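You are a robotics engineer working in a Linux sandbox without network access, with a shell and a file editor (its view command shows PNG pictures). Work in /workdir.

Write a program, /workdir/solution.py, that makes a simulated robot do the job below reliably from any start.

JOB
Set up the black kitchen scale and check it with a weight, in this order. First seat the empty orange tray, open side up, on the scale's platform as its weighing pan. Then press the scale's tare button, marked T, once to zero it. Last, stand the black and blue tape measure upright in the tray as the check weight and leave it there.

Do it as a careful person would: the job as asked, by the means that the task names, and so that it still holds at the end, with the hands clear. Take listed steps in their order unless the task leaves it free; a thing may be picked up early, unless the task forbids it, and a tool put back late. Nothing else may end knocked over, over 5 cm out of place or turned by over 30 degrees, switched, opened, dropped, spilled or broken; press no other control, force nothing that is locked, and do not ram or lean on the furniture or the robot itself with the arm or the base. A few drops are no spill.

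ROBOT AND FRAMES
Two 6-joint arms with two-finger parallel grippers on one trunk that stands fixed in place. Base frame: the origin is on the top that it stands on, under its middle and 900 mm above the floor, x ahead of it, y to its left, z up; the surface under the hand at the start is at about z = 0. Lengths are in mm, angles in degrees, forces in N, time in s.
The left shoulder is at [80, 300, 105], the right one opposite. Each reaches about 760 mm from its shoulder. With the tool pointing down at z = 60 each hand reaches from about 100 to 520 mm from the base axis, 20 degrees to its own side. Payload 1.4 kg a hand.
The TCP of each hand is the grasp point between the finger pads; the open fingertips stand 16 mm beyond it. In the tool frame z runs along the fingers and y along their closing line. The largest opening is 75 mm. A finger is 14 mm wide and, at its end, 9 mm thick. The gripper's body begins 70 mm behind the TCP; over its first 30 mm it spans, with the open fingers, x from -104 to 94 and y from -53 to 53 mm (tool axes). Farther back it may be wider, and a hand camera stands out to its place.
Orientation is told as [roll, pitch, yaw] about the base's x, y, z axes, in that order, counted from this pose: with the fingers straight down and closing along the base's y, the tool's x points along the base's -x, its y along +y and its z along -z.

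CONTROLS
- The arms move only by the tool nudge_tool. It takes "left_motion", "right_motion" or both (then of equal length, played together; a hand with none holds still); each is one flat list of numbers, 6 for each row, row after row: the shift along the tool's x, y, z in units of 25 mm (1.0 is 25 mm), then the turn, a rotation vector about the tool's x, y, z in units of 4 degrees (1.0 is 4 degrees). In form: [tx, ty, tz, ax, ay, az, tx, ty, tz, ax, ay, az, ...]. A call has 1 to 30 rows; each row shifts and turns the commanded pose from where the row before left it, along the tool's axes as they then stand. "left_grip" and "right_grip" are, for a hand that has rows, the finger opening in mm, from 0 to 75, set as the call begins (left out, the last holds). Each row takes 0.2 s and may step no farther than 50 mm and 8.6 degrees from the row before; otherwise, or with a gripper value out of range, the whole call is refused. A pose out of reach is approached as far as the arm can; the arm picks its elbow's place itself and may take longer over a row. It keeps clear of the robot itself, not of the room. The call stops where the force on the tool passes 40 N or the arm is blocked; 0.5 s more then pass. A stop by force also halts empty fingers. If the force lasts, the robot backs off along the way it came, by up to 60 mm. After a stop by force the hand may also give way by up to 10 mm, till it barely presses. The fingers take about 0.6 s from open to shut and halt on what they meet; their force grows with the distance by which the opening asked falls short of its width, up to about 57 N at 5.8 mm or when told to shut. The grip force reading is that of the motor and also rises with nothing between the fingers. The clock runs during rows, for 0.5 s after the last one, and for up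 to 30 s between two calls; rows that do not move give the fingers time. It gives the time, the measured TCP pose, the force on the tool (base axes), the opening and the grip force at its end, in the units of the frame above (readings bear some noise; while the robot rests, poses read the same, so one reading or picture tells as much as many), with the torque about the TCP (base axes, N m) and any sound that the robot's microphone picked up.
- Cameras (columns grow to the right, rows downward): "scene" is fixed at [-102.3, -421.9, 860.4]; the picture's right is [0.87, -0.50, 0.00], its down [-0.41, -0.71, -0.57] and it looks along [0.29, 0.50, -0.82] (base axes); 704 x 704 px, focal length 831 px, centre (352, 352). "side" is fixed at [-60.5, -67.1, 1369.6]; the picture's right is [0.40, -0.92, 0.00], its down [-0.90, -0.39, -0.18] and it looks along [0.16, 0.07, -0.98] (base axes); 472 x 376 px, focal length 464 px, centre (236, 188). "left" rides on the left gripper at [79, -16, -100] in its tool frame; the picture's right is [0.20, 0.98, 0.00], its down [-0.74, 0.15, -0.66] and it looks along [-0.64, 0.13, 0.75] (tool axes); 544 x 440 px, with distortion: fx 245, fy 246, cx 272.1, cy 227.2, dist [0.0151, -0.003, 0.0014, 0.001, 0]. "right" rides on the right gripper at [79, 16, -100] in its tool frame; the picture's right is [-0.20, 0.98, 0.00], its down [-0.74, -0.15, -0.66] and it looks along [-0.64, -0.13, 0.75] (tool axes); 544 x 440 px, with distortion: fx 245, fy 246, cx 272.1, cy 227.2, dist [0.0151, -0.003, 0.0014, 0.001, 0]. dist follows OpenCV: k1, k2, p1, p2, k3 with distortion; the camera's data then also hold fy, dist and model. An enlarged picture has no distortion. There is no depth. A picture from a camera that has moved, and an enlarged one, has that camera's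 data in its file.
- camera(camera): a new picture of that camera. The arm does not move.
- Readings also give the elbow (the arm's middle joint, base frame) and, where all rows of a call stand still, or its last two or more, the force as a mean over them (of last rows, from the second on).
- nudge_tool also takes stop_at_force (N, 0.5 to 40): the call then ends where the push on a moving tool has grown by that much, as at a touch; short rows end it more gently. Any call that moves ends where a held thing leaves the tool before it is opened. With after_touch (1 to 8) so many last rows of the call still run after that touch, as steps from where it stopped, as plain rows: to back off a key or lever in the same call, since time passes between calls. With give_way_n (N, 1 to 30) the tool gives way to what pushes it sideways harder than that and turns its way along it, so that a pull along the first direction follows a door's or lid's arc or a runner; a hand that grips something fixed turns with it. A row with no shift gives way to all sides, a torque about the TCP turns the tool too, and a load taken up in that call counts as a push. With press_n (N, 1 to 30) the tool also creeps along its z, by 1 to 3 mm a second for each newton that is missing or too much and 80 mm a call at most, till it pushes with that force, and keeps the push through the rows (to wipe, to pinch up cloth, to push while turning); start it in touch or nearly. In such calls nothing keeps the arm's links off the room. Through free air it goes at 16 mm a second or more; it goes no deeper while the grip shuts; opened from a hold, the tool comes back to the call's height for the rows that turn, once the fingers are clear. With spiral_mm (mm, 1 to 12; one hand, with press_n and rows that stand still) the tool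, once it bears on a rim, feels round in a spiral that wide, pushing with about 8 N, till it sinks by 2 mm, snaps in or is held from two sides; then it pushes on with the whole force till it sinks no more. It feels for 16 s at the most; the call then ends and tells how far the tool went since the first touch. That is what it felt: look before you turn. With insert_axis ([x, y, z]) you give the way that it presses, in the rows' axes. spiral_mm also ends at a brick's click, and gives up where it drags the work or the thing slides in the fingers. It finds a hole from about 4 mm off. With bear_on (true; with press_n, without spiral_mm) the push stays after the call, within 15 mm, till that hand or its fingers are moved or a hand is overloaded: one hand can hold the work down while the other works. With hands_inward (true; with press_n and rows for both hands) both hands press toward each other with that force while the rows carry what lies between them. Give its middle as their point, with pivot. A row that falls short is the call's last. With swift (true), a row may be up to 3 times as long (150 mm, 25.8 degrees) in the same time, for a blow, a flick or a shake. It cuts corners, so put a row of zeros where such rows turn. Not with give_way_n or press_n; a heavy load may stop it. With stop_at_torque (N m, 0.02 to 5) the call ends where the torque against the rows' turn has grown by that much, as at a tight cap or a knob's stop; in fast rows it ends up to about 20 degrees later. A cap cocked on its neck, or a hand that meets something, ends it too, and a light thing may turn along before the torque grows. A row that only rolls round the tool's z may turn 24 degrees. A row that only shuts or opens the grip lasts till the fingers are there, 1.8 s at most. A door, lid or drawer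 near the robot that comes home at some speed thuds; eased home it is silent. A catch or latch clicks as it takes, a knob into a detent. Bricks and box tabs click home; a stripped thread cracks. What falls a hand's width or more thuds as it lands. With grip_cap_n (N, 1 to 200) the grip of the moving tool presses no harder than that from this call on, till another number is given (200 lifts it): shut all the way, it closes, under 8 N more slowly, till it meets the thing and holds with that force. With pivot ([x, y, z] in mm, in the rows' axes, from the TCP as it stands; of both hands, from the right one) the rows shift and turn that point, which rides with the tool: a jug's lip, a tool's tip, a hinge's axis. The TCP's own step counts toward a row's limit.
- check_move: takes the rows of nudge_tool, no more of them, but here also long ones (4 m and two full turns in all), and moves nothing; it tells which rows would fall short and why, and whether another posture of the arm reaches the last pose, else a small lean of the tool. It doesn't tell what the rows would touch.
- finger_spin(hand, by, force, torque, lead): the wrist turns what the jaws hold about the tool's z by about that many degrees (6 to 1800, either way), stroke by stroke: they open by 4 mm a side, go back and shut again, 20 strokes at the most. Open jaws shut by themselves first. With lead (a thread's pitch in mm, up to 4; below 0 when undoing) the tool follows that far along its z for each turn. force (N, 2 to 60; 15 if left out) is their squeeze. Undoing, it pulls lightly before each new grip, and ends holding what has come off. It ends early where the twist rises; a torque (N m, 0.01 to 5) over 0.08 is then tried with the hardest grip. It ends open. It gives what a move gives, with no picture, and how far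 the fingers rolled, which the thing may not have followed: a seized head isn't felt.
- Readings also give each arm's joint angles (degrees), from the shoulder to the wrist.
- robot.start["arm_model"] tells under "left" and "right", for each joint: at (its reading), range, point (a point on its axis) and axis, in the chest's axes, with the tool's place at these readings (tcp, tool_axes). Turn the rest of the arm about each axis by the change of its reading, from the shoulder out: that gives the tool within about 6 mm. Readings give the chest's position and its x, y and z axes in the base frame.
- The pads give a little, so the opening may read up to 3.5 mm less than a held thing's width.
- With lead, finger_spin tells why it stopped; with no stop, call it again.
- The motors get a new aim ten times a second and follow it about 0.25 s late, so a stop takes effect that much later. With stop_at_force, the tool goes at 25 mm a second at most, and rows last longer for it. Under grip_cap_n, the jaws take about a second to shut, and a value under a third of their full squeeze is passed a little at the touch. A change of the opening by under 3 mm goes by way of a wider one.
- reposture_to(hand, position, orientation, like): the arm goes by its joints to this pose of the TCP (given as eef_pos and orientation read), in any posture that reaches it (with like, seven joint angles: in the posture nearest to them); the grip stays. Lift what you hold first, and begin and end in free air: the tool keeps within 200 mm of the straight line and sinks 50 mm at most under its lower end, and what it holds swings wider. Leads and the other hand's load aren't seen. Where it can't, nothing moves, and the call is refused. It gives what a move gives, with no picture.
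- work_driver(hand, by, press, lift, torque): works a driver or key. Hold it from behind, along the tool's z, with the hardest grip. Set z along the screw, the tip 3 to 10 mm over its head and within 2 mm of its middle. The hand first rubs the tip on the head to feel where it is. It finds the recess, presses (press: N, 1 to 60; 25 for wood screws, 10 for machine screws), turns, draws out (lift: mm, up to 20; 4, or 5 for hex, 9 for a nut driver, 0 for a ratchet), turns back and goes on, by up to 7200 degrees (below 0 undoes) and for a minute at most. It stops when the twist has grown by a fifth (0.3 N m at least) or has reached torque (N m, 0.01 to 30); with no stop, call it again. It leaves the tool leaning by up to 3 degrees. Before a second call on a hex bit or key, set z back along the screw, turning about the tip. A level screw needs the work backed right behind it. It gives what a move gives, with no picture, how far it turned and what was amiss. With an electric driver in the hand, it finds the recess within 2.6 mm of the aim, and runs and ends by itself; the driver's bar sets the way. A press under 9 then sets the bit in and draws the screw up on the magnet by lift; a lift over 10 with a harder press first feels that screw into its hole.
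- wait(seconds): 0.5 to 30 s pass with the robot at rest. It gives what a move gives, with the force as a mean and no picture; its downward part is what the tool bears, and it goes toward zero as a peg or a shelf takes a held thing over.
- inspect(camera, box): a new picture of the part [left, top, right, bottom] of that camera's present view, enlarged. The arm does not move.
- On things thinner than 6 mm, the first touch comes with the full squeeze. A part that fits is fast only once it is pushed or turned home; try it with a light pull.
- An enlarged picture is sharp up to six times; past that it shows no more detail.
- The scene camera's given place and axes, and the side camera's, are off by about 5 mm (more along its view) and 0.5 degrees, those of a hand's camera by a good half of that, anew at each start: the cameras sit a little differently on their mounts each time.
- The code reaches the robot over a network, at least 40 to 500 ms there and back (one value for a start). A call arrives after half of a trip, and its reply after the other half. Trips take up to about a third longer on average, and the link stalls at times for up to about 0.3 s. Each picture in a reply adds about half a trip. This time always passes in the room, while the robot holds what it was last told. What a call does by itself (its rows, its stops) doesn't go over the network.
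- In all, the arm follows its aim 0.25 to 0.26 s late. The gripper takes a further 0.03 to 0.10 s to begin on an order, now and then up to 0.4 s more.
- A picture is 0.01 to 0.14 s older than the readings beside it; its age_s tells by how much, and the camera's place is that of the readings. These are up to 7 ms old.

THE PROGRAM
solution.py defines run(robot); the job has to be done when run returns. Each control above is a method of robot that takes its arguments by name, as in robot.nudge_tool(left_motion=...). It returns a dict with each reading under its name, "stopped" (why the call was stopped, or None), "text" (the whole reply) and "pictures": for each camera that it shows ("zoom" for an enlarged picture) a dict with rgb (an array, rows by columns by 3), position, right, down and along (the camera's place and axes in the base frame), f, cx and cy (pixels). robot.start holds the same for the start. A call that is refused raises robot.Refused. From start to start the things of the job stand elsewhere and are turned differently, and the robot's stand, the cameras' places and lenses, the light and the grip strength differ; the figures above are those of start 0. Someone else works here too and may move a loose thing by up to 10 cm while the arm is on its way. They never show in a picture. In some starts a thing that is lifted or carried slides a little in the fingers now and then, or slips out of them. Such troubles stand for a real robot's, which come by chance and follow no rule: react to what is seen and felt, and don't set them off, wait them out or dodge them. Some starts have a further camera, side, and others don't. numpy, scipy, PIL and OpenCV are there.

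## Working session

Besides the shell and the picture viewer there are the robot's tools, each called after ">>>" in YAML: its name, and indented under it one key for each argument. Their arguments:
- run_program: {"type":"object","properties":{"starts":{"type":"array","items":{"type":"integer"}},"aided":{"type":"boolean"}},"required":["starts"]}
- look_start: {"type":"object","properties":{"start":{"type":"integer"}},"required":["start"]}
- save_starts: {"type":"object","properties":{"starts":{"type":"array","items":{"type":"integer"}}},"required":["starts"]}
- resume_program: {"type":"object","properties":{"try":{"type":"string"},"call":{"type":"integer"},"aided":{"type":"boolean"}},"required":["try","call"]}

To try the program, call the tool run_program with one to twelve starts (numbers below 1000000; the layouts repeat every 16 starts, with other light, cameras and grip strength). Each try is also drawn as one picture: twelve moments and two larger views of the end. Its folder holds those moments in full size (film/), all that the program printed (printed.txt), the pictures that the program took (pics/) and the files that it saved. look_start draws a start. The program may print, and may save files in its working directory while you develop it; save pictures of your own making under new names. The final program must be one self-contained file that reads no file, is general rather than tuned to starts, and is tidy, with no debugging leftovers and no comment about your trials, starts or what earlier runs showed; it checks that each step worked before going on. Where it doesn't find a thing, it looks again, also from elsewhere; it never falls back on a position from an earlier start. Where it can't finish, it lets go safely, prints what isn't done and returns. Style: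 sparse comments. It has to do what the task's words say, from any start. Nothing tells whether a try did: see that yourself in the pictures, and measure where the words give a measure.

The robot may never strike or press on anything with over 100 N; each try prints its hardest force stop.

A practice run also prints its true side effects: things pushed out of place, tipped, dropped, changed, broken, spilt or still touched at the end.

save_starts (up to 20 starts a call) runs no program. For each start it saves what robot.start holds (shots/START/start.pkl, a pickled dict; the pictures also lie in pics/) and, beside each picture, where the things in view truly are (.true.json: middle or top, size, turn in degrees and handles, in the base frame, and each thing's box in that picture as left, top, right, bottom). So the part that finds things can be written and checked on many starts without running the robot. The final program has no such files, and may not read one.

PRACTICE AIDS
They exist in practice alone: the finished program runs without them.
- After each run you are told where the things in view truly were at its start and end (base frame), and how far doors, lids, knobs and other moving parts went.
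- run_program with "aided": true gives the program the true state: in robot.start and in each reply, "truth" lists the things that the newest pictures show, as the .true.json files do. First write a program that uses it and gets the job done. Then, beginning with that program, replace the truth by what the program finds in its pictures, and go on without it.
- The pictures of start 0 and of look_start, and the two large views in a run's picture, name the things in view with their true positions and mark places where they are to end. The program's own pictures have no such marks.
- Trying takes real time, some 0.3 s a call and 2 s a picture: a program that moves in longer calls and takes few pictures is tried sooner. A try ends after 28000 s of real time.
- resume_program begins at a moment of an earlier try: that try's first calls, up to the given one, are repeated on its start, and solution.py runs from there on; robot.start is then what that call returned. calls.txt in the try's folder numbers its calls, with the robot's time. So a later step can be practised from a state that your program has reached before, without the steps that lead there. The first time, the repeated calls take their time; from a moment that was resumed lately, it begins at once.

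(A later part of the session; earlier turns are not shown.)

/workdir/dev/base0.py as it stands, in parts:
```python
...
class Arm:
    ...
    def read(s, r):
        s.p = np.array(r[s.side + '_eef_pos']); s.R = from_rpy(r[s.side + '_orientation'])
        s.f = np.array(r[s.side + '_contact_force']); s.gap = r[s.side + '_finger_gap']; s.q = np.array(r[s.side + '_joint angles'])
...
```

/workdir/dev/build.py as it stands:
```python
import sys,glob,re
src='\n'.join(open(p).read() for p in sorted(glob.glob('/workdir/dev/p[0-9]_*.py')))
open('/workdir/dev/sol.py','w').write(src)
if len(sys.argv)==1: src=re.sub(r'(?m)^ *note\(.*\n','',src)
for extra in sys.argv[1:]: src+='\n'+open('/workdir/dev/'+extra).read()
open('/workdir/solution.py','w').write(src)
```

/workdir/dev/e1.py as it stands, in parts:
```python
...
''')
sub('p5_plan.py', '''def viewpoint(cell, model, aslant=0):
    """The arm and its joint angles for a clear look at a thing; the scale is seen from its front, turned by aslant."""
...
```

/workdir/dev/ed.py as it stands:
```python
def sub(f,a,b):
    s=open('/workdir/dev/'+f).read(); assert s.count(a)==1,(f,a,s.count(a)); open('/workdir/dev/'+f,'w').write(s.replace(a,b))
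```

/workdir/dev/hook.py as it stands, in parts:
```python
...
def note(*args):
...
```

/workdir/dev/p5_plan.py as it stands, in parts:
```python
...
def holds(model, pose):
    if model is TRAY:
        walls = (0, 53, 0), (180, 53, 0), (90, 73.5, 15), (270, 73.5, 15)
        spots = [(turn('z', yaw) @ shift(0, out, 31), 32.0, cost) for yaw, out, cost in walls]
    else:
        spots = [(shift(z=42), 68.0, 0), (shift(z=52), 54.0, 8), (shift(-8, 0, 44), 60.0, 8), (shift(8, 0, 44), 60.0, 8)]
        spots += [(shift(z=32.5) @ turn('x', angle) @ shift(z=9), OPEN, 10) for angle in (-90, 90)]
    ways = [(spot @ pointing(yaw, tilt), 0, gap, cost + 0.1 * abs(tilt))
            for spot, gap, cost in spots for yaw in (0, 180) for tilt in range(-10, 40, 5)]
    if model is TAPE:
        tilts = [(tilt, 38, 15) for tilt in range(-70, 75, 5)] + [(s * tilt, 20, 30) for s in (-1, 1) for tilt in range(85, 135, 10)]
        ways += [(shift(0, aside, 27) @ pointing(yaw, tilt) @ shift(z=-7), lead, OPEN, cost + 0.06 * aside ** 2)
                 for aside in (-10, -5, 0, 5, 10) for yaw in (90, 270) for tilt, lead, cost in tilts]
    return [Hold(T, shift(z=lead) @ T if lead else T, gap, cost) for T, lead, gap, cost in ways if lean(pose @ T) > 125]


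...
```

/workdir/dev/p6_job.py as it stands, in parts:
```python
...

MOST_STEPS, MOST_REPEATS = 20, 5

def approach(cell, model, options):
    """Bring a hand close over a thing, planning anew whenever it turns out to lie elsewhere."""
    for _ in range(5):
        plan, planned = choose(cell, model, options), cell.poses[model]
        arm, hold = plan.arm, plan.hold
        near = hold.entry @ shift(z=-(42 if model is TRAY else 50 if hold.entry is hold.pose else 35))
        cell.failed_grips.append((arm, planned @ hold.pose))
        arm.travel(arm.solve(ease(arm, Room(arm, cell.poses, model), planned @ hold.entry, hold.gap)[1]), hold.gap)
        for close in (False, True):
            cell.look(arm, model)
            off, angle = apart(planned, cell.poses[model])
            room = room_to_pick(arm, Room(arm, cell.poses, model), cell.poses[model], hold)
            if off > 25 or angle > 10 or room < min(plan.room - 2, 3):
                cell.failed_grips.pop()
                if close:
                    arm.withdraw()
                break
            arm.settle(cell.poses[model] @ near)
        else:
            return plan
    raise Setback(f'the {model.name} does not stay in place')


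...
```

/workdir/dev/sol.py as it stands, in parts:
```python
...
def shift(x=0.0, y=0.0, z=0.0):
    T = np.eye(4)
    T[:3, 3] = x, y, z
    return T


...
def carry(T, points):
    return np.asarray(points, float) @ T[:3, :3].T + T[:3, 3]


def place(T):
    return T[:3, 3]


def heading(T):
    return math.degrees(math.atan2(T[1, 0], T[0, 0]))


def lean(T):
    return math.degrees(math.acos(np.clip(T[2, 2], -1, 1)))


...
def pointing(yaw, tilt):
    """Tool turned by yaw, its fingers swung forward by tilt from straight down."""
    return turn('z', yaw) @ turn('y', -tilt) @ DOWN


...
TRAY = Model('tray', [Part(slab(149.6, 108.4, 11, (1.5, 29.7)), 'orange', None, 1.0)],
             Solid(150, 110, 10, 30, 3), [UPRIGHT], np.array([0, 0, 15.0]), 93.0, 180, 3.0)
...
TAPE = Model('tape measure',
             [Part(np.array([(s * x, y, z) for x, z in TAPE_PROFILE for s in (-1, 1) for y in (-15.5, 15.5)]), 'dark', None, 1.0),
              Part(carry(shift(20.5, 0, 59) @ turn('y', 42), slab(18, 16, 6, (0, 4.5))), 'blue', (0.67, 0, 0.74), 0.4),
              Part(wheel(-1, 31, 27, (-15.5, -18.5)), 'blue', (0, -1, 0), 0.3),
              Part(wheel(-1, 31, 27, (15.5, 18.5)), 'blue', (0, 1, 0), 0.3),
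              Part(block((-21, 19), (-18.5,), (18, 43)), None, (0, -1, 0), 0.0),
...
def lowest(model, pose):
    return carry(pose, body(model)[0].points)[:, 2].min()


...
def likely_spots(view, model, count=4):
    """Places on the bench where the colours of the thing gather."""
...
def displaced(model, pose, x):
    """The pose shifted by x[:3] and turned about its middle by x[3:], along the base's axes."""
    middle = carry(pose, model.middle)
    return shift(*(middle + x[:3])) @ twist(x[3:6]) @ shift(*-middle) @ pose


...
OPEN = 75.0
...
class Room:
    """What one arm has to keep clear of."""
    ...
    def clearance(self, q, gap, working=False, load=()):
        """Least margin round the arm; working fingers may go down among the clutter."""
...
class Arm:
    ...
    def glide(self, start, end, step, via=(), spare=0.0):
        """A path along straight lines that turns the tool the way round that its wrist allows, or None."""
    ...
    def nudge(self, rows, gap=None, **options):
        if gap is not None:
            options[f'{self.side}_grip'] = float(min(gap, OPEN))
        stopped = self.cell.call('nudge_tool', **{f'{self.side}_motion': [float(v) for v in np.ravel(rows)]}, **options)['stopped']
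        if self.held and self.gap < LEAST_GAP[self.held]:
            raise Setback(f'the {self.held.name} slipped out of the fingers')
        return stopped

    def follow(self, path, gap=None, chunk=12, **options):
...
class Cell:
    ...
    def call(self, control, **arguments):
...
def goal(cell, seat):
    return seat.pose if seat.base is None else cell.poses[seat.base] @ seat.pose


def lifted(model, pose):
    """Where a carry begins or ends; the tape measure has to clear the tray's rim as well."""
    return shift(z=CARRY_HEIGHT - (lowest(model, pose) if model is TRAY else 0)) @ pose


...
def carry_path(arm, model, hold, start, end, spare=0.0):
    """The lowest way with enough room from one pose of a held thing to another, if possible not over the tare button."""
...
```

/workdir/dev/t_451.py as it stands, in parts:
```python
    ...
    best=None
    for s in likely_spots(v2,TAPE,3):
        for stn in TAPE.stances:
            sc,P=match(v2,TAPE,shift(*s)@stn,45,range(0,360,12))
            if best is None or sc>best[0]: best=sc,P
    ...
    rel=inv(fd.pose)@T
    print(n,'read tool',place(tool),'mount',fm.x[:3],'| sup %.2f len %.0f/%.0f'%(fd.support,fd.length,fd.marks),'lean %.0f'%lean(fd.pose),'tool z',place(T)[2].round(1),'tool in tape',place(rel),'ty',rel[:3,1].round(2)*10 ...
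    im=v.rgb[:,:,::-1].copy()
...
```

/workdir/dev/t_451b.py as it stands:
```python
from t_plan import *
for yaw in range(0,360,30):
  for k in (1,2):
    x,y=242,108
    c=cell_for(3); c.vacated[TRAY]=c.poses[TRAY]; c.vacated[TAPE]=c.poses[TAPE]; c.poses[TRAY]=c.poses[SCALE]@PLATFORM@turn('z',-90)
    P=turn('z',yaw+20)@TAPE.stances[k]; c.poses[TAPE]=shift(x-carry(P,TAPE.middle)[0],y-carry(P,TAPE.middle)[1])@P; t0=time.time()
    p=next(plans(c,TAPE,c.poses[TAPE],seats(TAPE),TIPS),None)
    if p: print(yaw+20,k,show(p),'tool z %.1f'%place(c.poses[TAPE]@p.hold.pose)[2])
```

View /workdir/tmp/a.png

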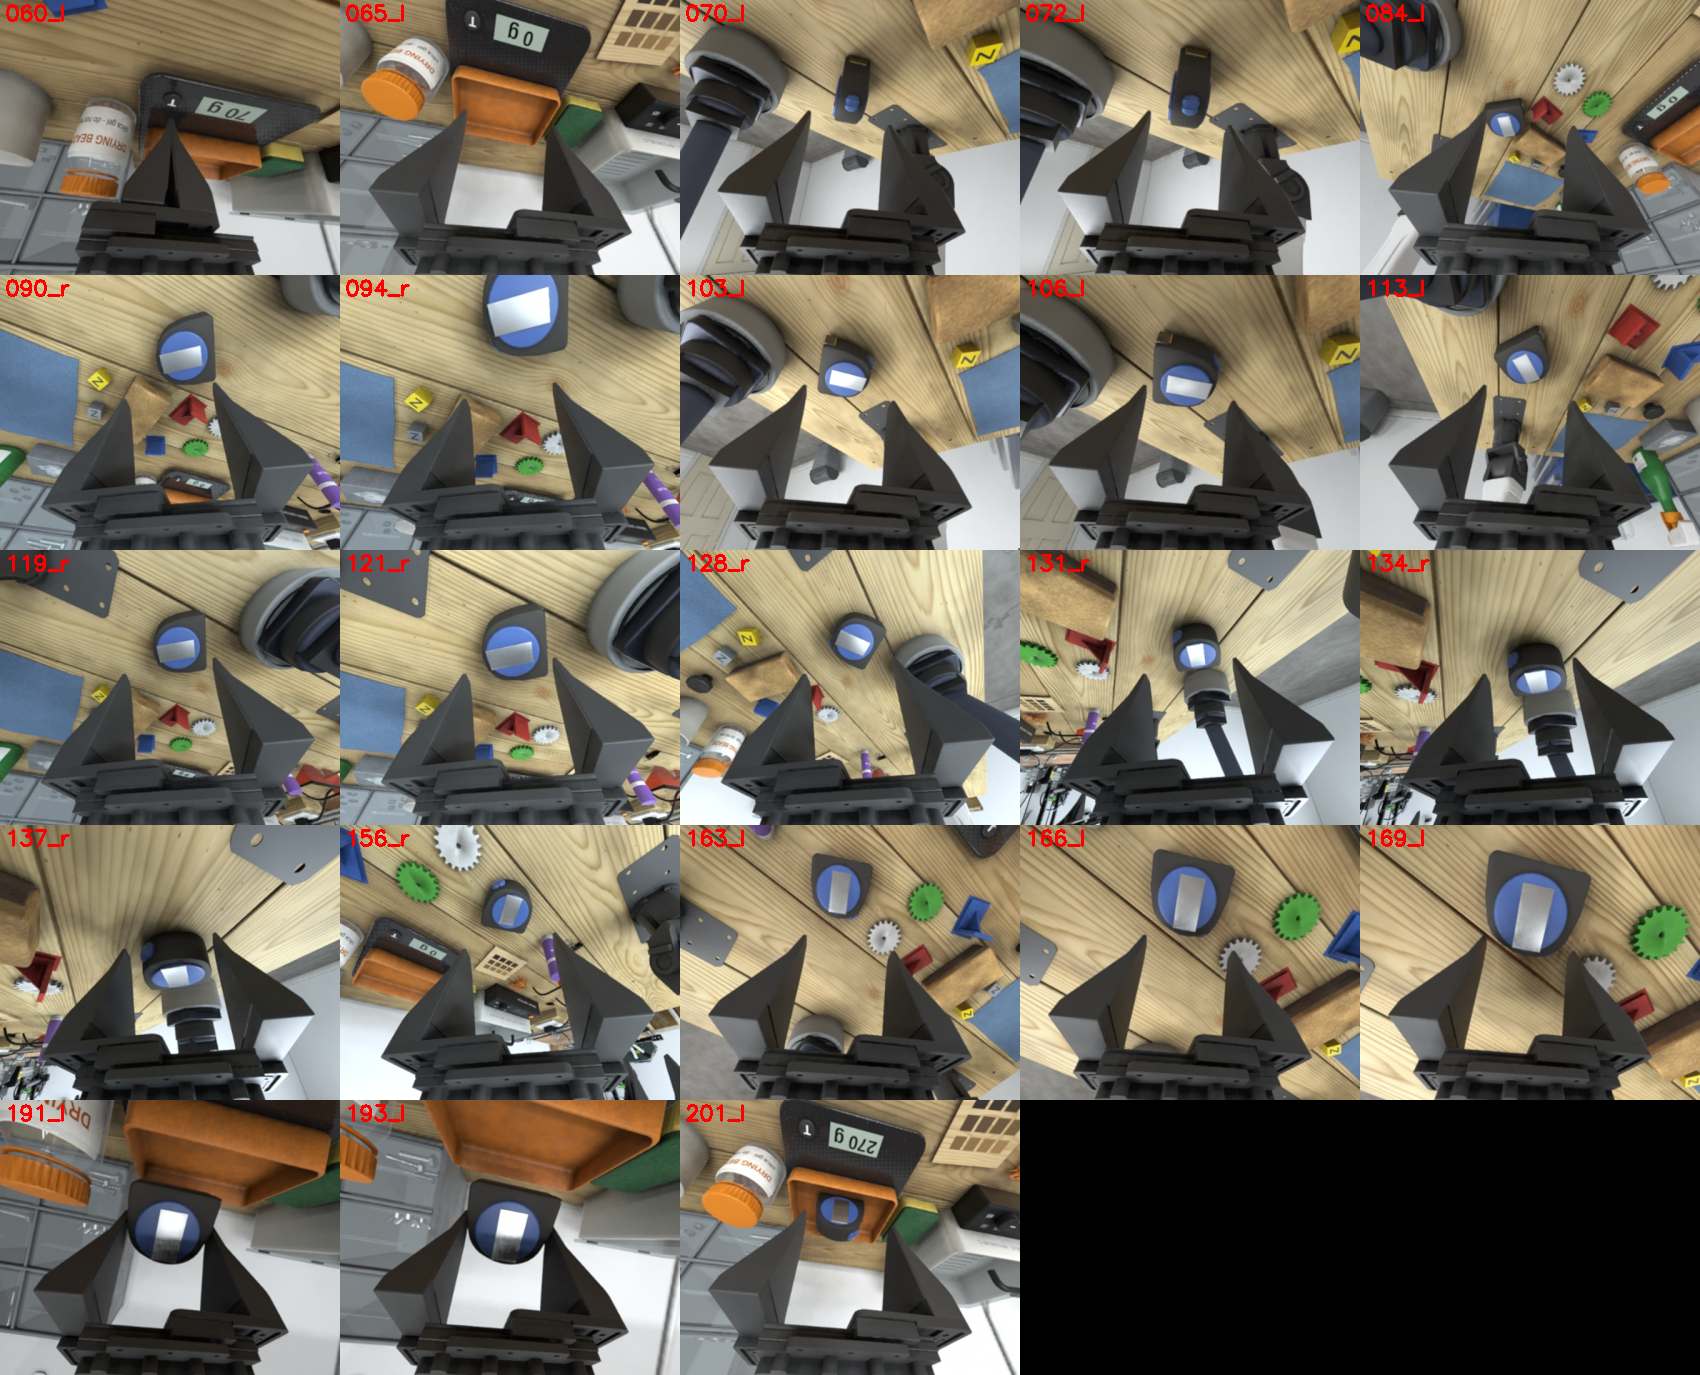

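```bash
cd /workdir/dev; python3 t_451.py 038_start458 090 094 103 106 119 121; sed -n 76,112p ../runs/038_start458/calls.txt | tr '\n' ';'
```

```text
090 read tool [151.6 -89.4 113.2] mount [-6.6 -0.7  4.6] | sup 0.95 len 265/148 lean 90 tool z 110.6 tool in tape [ 8.1 93.6 48.8] ty [   3.   -3. -100.] tz [ -3.1 -99.9   3. ] sd z 1.6
094 read tool [139.6 -81.6  79.1] mount [-6.6 -0.6  4.7] | sup 0.91 len 196/101 lean 90 tool z 77.0 tool in tape [53.5 60.  56.8] ty [   4.    1. -100.] tz [  -1.  -100.    -0.9] sd z 1.8
103 read tool [  92.9 -102.3  125.3] mount [-4.1  1.9  2.3] | sup 0.33 len 25/0 lean 90 tool z 126.7 tool in tape [-434.4 -109.7  272.1] ty [ 98.  -2. -20.] tz [ -3.8  96.4 -26.2] sd z 13.5
106 read tool [  77.1 -116.5   87.5] mount [-5.3  0.9  3. ] | sup 0.78 len 192/138 lean 90 tool z 86.2 tool in tape [ -1.6 -69.2  12.2] ty [-100.   -5.    2.] tz [-4.2 98.8 14.7] sd z 2.8
119 read tool [  78.  -107.4  119.4] mount [-6.6 -0.7  4.9] | sup 0.94 len 251/138 lean 90 tool z 117.0 tool in tape [ -9.6 100.   42.4] ty [  -5.    1. -100.] tz [ -4.7 -99.9  -0.8] sd z 2.0
121 read tool [ 83.4 -96.   82.6] mount [-6.5 -0.6  4.5] | sup 0.61 len 37/0 lean 90 tool z 85.4 tool in tape [ 246.9  -68.4 -169.5] ty [-31.  -8. -95.] tz [-4.7 99.6 -7.2] sd z 12.8
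76 207.9 s nudge_tool;77 210.1 s nudge_tool;78 213.8 s nudge_tool;79 216.2 s nudge_tool;80 218.7 s nudge_tool;81 218.8 s camera;82 221.8 s nudge_tool;83 222.6 s nudge_tool;84 222.7 s camera;85 224.8 s nudge_tool;86 227.2 s nudge_tool;87 228.6 s nudge_tool;88 230.3 s nudge_tool;89 234.3 s nudge_tool;90 234.4 s camera;91 267.5 s nudge_tool;92 270.4 s nudge_tool;93 273.1 s nudge_tool;94 275.1 s nudge_tool;95 275.2 s camera;96 278.0 s nudge_tool;97 278.1 s camera;98 280.1 s nudge_tool;99 282.5 s nudge_tool;100 283.9 s nudge_tool;101 285.5 s nudge_tool;102 288.8 s nudge_tool;103 288.9 s camera;104 321.2 s nudge_tool;105 321.3 s camera;106 324.6 s nudge_tool;107 325.4 s nudge_tool;108 325.5 s camera;109 327.4 s nudge_tool;110 329.4 s nudge_tool;111 329.5 s camera;112 331.6 s nudge_tool;
```

View /workdir/tmp/a.png

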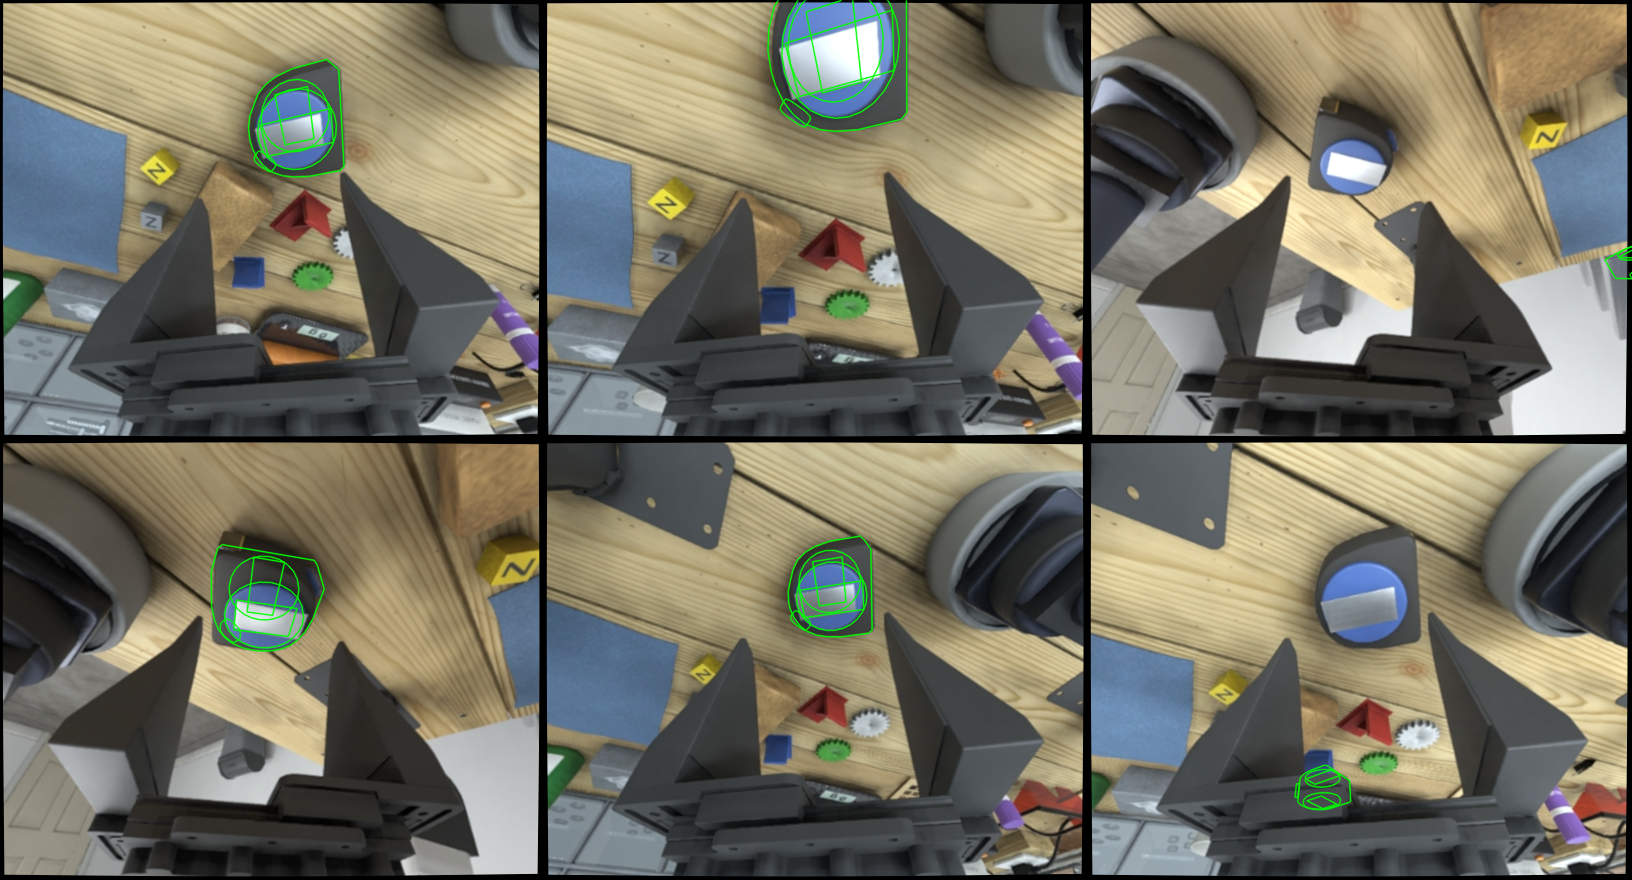

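```bash
cd /workdir/dev; python3 - <<'E'
s=open('t_451.py').read()
s=s.replace("for s in likely_spots(v2,TAPE,3):\n        for stn in TAPE.stances:","for s in [place(tool)[:2]]:\n        for stn in TAPE.stances[1:2]:").replace("45,range(0,360,12)","90,range(0,360,8)")
s=s.replace("'sd z %.1f'%np.sqrt(fd.cov[2,2]))","'at',carry(fd.pose,TAPE.middle),'yaw %.0f'%heading(fd.pose))")
open('t_458.py','w').write(s)
E
python3 t_458.py 038_start458 094 103 106 113 119 121 128
```

```text
094 read tool [139.6 -81.6  79.1] mount [-6.6 -0.6  4.7] | sup 0.91 len 196/101 lean 90 tool z 76.7 tool in tape [53.8 59.7 56.9] ty [   4.    1. -100.] tz [  -1.6 -100.    -1.2] at [ 70.6 -96.6  17. ] yaw 39
103 read tool [  92.9 -102.3  125.3] mount [-4.1  1.9  2.3] | sup 0.84 len 230/131 lean 90 tool z 111.2 tool in tape [36.  94.2 29.6] ty [  5.   3. 100.] tz [-24.  -97.    4.6] at [  53.9 -133.8   17. ] yaw 36
106 read tool [  77.1 -116.5   87.5] mount [-5.3  0.9  3. ] | sup 0.84 len 210/131 lean 90 tool z 75.5 tool in tape [14.8 58.5 33.3] ty [ -0.   4. 100.] tz [-23.9 -97.    3.6] at [  59.1 -130.    17. ] yaw 37
113 read tool [ 70.1 -84.1 156.2] mount [-3.7  2.   2.6] | sup 0.55 len 95/136 lean 90 tool z 141.2 tool in tape [-30.  124.2  59.2] ty [-74.   1. -67.] tz [ 14.9 -97.2 -18.2] at [  56.6 -133.6   17. ] yaw -141
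119 read tool [  78.  -107.4  119.4] mount [-6.6 -0.7  4.9] | sup 0.94 len 250/138 lean 90 tool z 117.0 tool in tape [ -9.6 100.   42.5] ty [  -5.    1. -100.] tz [ -4.7 -99.9  -0.9] at [ 76.5 -87.9  17. ] yaw 37
121 read tool [ 83.4 -96.   82.6] mount [-6.5 -0.6  4.5] | sup 0.94 len 241/136 lean 90 tool z 79.6 tool in tape [-0.1 62.6 37.8] ty [  -3.    3. -100.] tz [   0.2 -100.    -2.7] at [ 77.4 -88.5  17. ] yaw 36
128 read tool [  78.5 -109.   151.3] mount [-6.9 -1.   4.4] | sup 0.90 len 242/145 lean 90 tool z 147.8 tool in tape [-10.1 130.8  49.4] ty [-59.   3. -81.] tz [ -2.3 -99.9  -2.5] at [ 75.5 -83.5  17. ] yaw 38
```

```bash
cd /workdir/dev; mkdir -p old/v038; cp p[1-6]_*.py old/v038/; cat exp3.py exp7.py; python3 - <<'E'
from ed import sub
sub('p6_job.py',"MOST_STEPS, MOST_REPEATS = 20, 5","MOST_STEPS, MOST_REPEATS = 32, 9")
sub('p6_job.py',"""        near = hold.entry @ shift(z=-(42 if model is TRAY else 50 if hold.entry is hold.pose else 35))
""","""        near = hold.entry @ shift(z=-(42 if model is TRAY else 50 if hold.entry is hold.pose and lean(planned) < 45 else 35))
""")
sub('p5_plan.py',"""        tilts = [(tilt, 38, 15) for tilt in range(-70, 75, 5)] + [(s * tilt, 20, 30) for s in (-1, 1) for tilt in range(85, 135, 10)]
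        ways += [(shift(0, aside, 27) @ pointing(yaw, tilt) @ shift(z=-7), lead, OPEN, cost + 0.06 * aside ** 2)
""","""        tilts = [(tilt, 38, 15) for tilt in range(-70, 75, 5)] + [(s * tilt, 20, 30) for s in (-1, 1) for tilt in range(85, 135, 10)]
        shallow = 0.06 if lean(pose) < 45 else 0.12
        ways += [(shift(0, aside, 27) @ pointing(yaw, tilt) @ shift(z=-7), lead, OPEN, cost + shallow * aside ** 2)
""")
E
python3 build.py; python3 t_451b.py
```

```text
_nudge = Arm.nudge
_EXP = {'n': 0}
def _dropper(self, rows, gap=None, **options):
    if self.held is TAPE and _EXP['n'] >= 0:
        _EXP['n'] += 1
        if _EXP['n'] == 2 + int(self.cell.robot.start['pictures']['scene']['rgb'].sum()) % 4:
            _EXP['n'] = -1
            rows = np.array(rows)
            note('DROP', place(self.load))
            self.cell.call('nudge_tool', **{f'{self.side}_motion': [float(v) for v in np.ravel(rows[:4])], f'{self.side}_grip': 75.0 if self.gap > 60 else 45.0})
            return _nudge(self, np.zeros((3, 6)), 0)
    return _nudge(self, rows, gap, **options)
Arm.nudge = _dropper
_nudge = Arm.nudge
_EXP = {'n': 0}
def _dropper(self, rows, gap=None, **options):
    if self.held is TAPE and _EXP['n'] == 0:
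        _EXP['n'] = 1
        note('DROP', place(self.load))
        self.cell.call('nudge_tool', **{f'{self.side}_motion': [float(v) for v in np.ravel(rows)], f'{self.side}_grip': 75.0 if self.gap > 60 else 45.0})
        return _nudge(self, np.zeros((3, 6)), 0)
    return _nudge(self, rows, gap, **options)
Arm.nudge = _dropper
50 1 right -33 12 hold [ 0.  11.6 29.4] yaw -90 tilt 70 seat [-0.  -9.9  7.8] 180 18 tool z 28.6
110 1 left -33 10 hold [ 0.  11.6 29.4] yaw -90 tilt 70 seat [-0.  -9.9  7.8] 180 18 tool z 28.6
140 2 left -33 12 hold [ -0.  -11.6  29.4] yaw 90 tilt 70 seat [-0.  -9.9  7.8] -0 18 tool z 28.6
170 2 left -34 8 hold [ -0.  -11.6  29.4] yaw 90 tilt 70 seat [-0.  -9.9  7.8] -0 18 tool z 28.6
230 2 right -33 12 hold [ -0.  -11.6  29.4] yaw 90 tilt 70 seat [-0.  -9.9  7.8] -0 18 tool z 28.6
290 2 left -33 10 hold [ -0.  -11.6  29.4] yaw 90 tilt 70 seat [-0.  -9.9  7.8] -0 18 tool z 28.6
320 1 left -33 12 hold [ 0.  11.6 29.4] yaw -90 tilt 70 seat [-0.  -9.9  7.8] 180 18 tool z 28.6
350 1 left -34 8 hold [ 0.  11.6 29.4] yaw -90 tilt 70 seat [-0.  -9.9  7.8] 180 18 tool z 28.6
```

```bash
cd /workdir/dev; cat > exp12.py <<'E'
import os
_pick = pick
_EXP = {}
def pick(cell, model, options):
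    plan = _pick(cell, model, options)
    if model is TAPE and not _EXP:
        _EXP['done'] = True
        arm = plan.arm
        rng = np.random.default_rng(int(os.getcwd().split('start')[-1]))
        path = carry_path(arm, TAPE, arm.hold, arm.load, lifted(TAPE, goal(cell, plan.seat)))
        n = int(rng.uniform(0, 0.33) * len(path))
        if n:
            arm.follow(path[:n], chunk=7)
        pose, room, first = arm.load, Room(arm, cell.poses, TAPE), rng.choice((1, -1))
        for angle, sign in itertools.product((48, 40, 32, 24), (first, -first)):
            end = displaced(TAPE, pose, np.r_[0, 0, 0, angle * sign * pose[:3, 0]])
            end = shift(z=50 - lowest(TAPE, end)) @ end
            path = arm.glide(arm.pose, end @ arm.hold, 15, spare=3)
            if path and min(room.clearance(q, 60, True) for q in path) > 6:
                arm.follow(path)
                break
        note('DROP', place(arm.load), lean(arm.load))
        cell.call('nudge_tool', **{f'{arm.side}_motion': [0.0] * 18, f'{arm.side}_grip': 75.0})
        arm.nudge(np.zeros((3, 6)), 0)
    return plan
E
python3 build.py hook.py exp12.py
```

```text
(no output)
```

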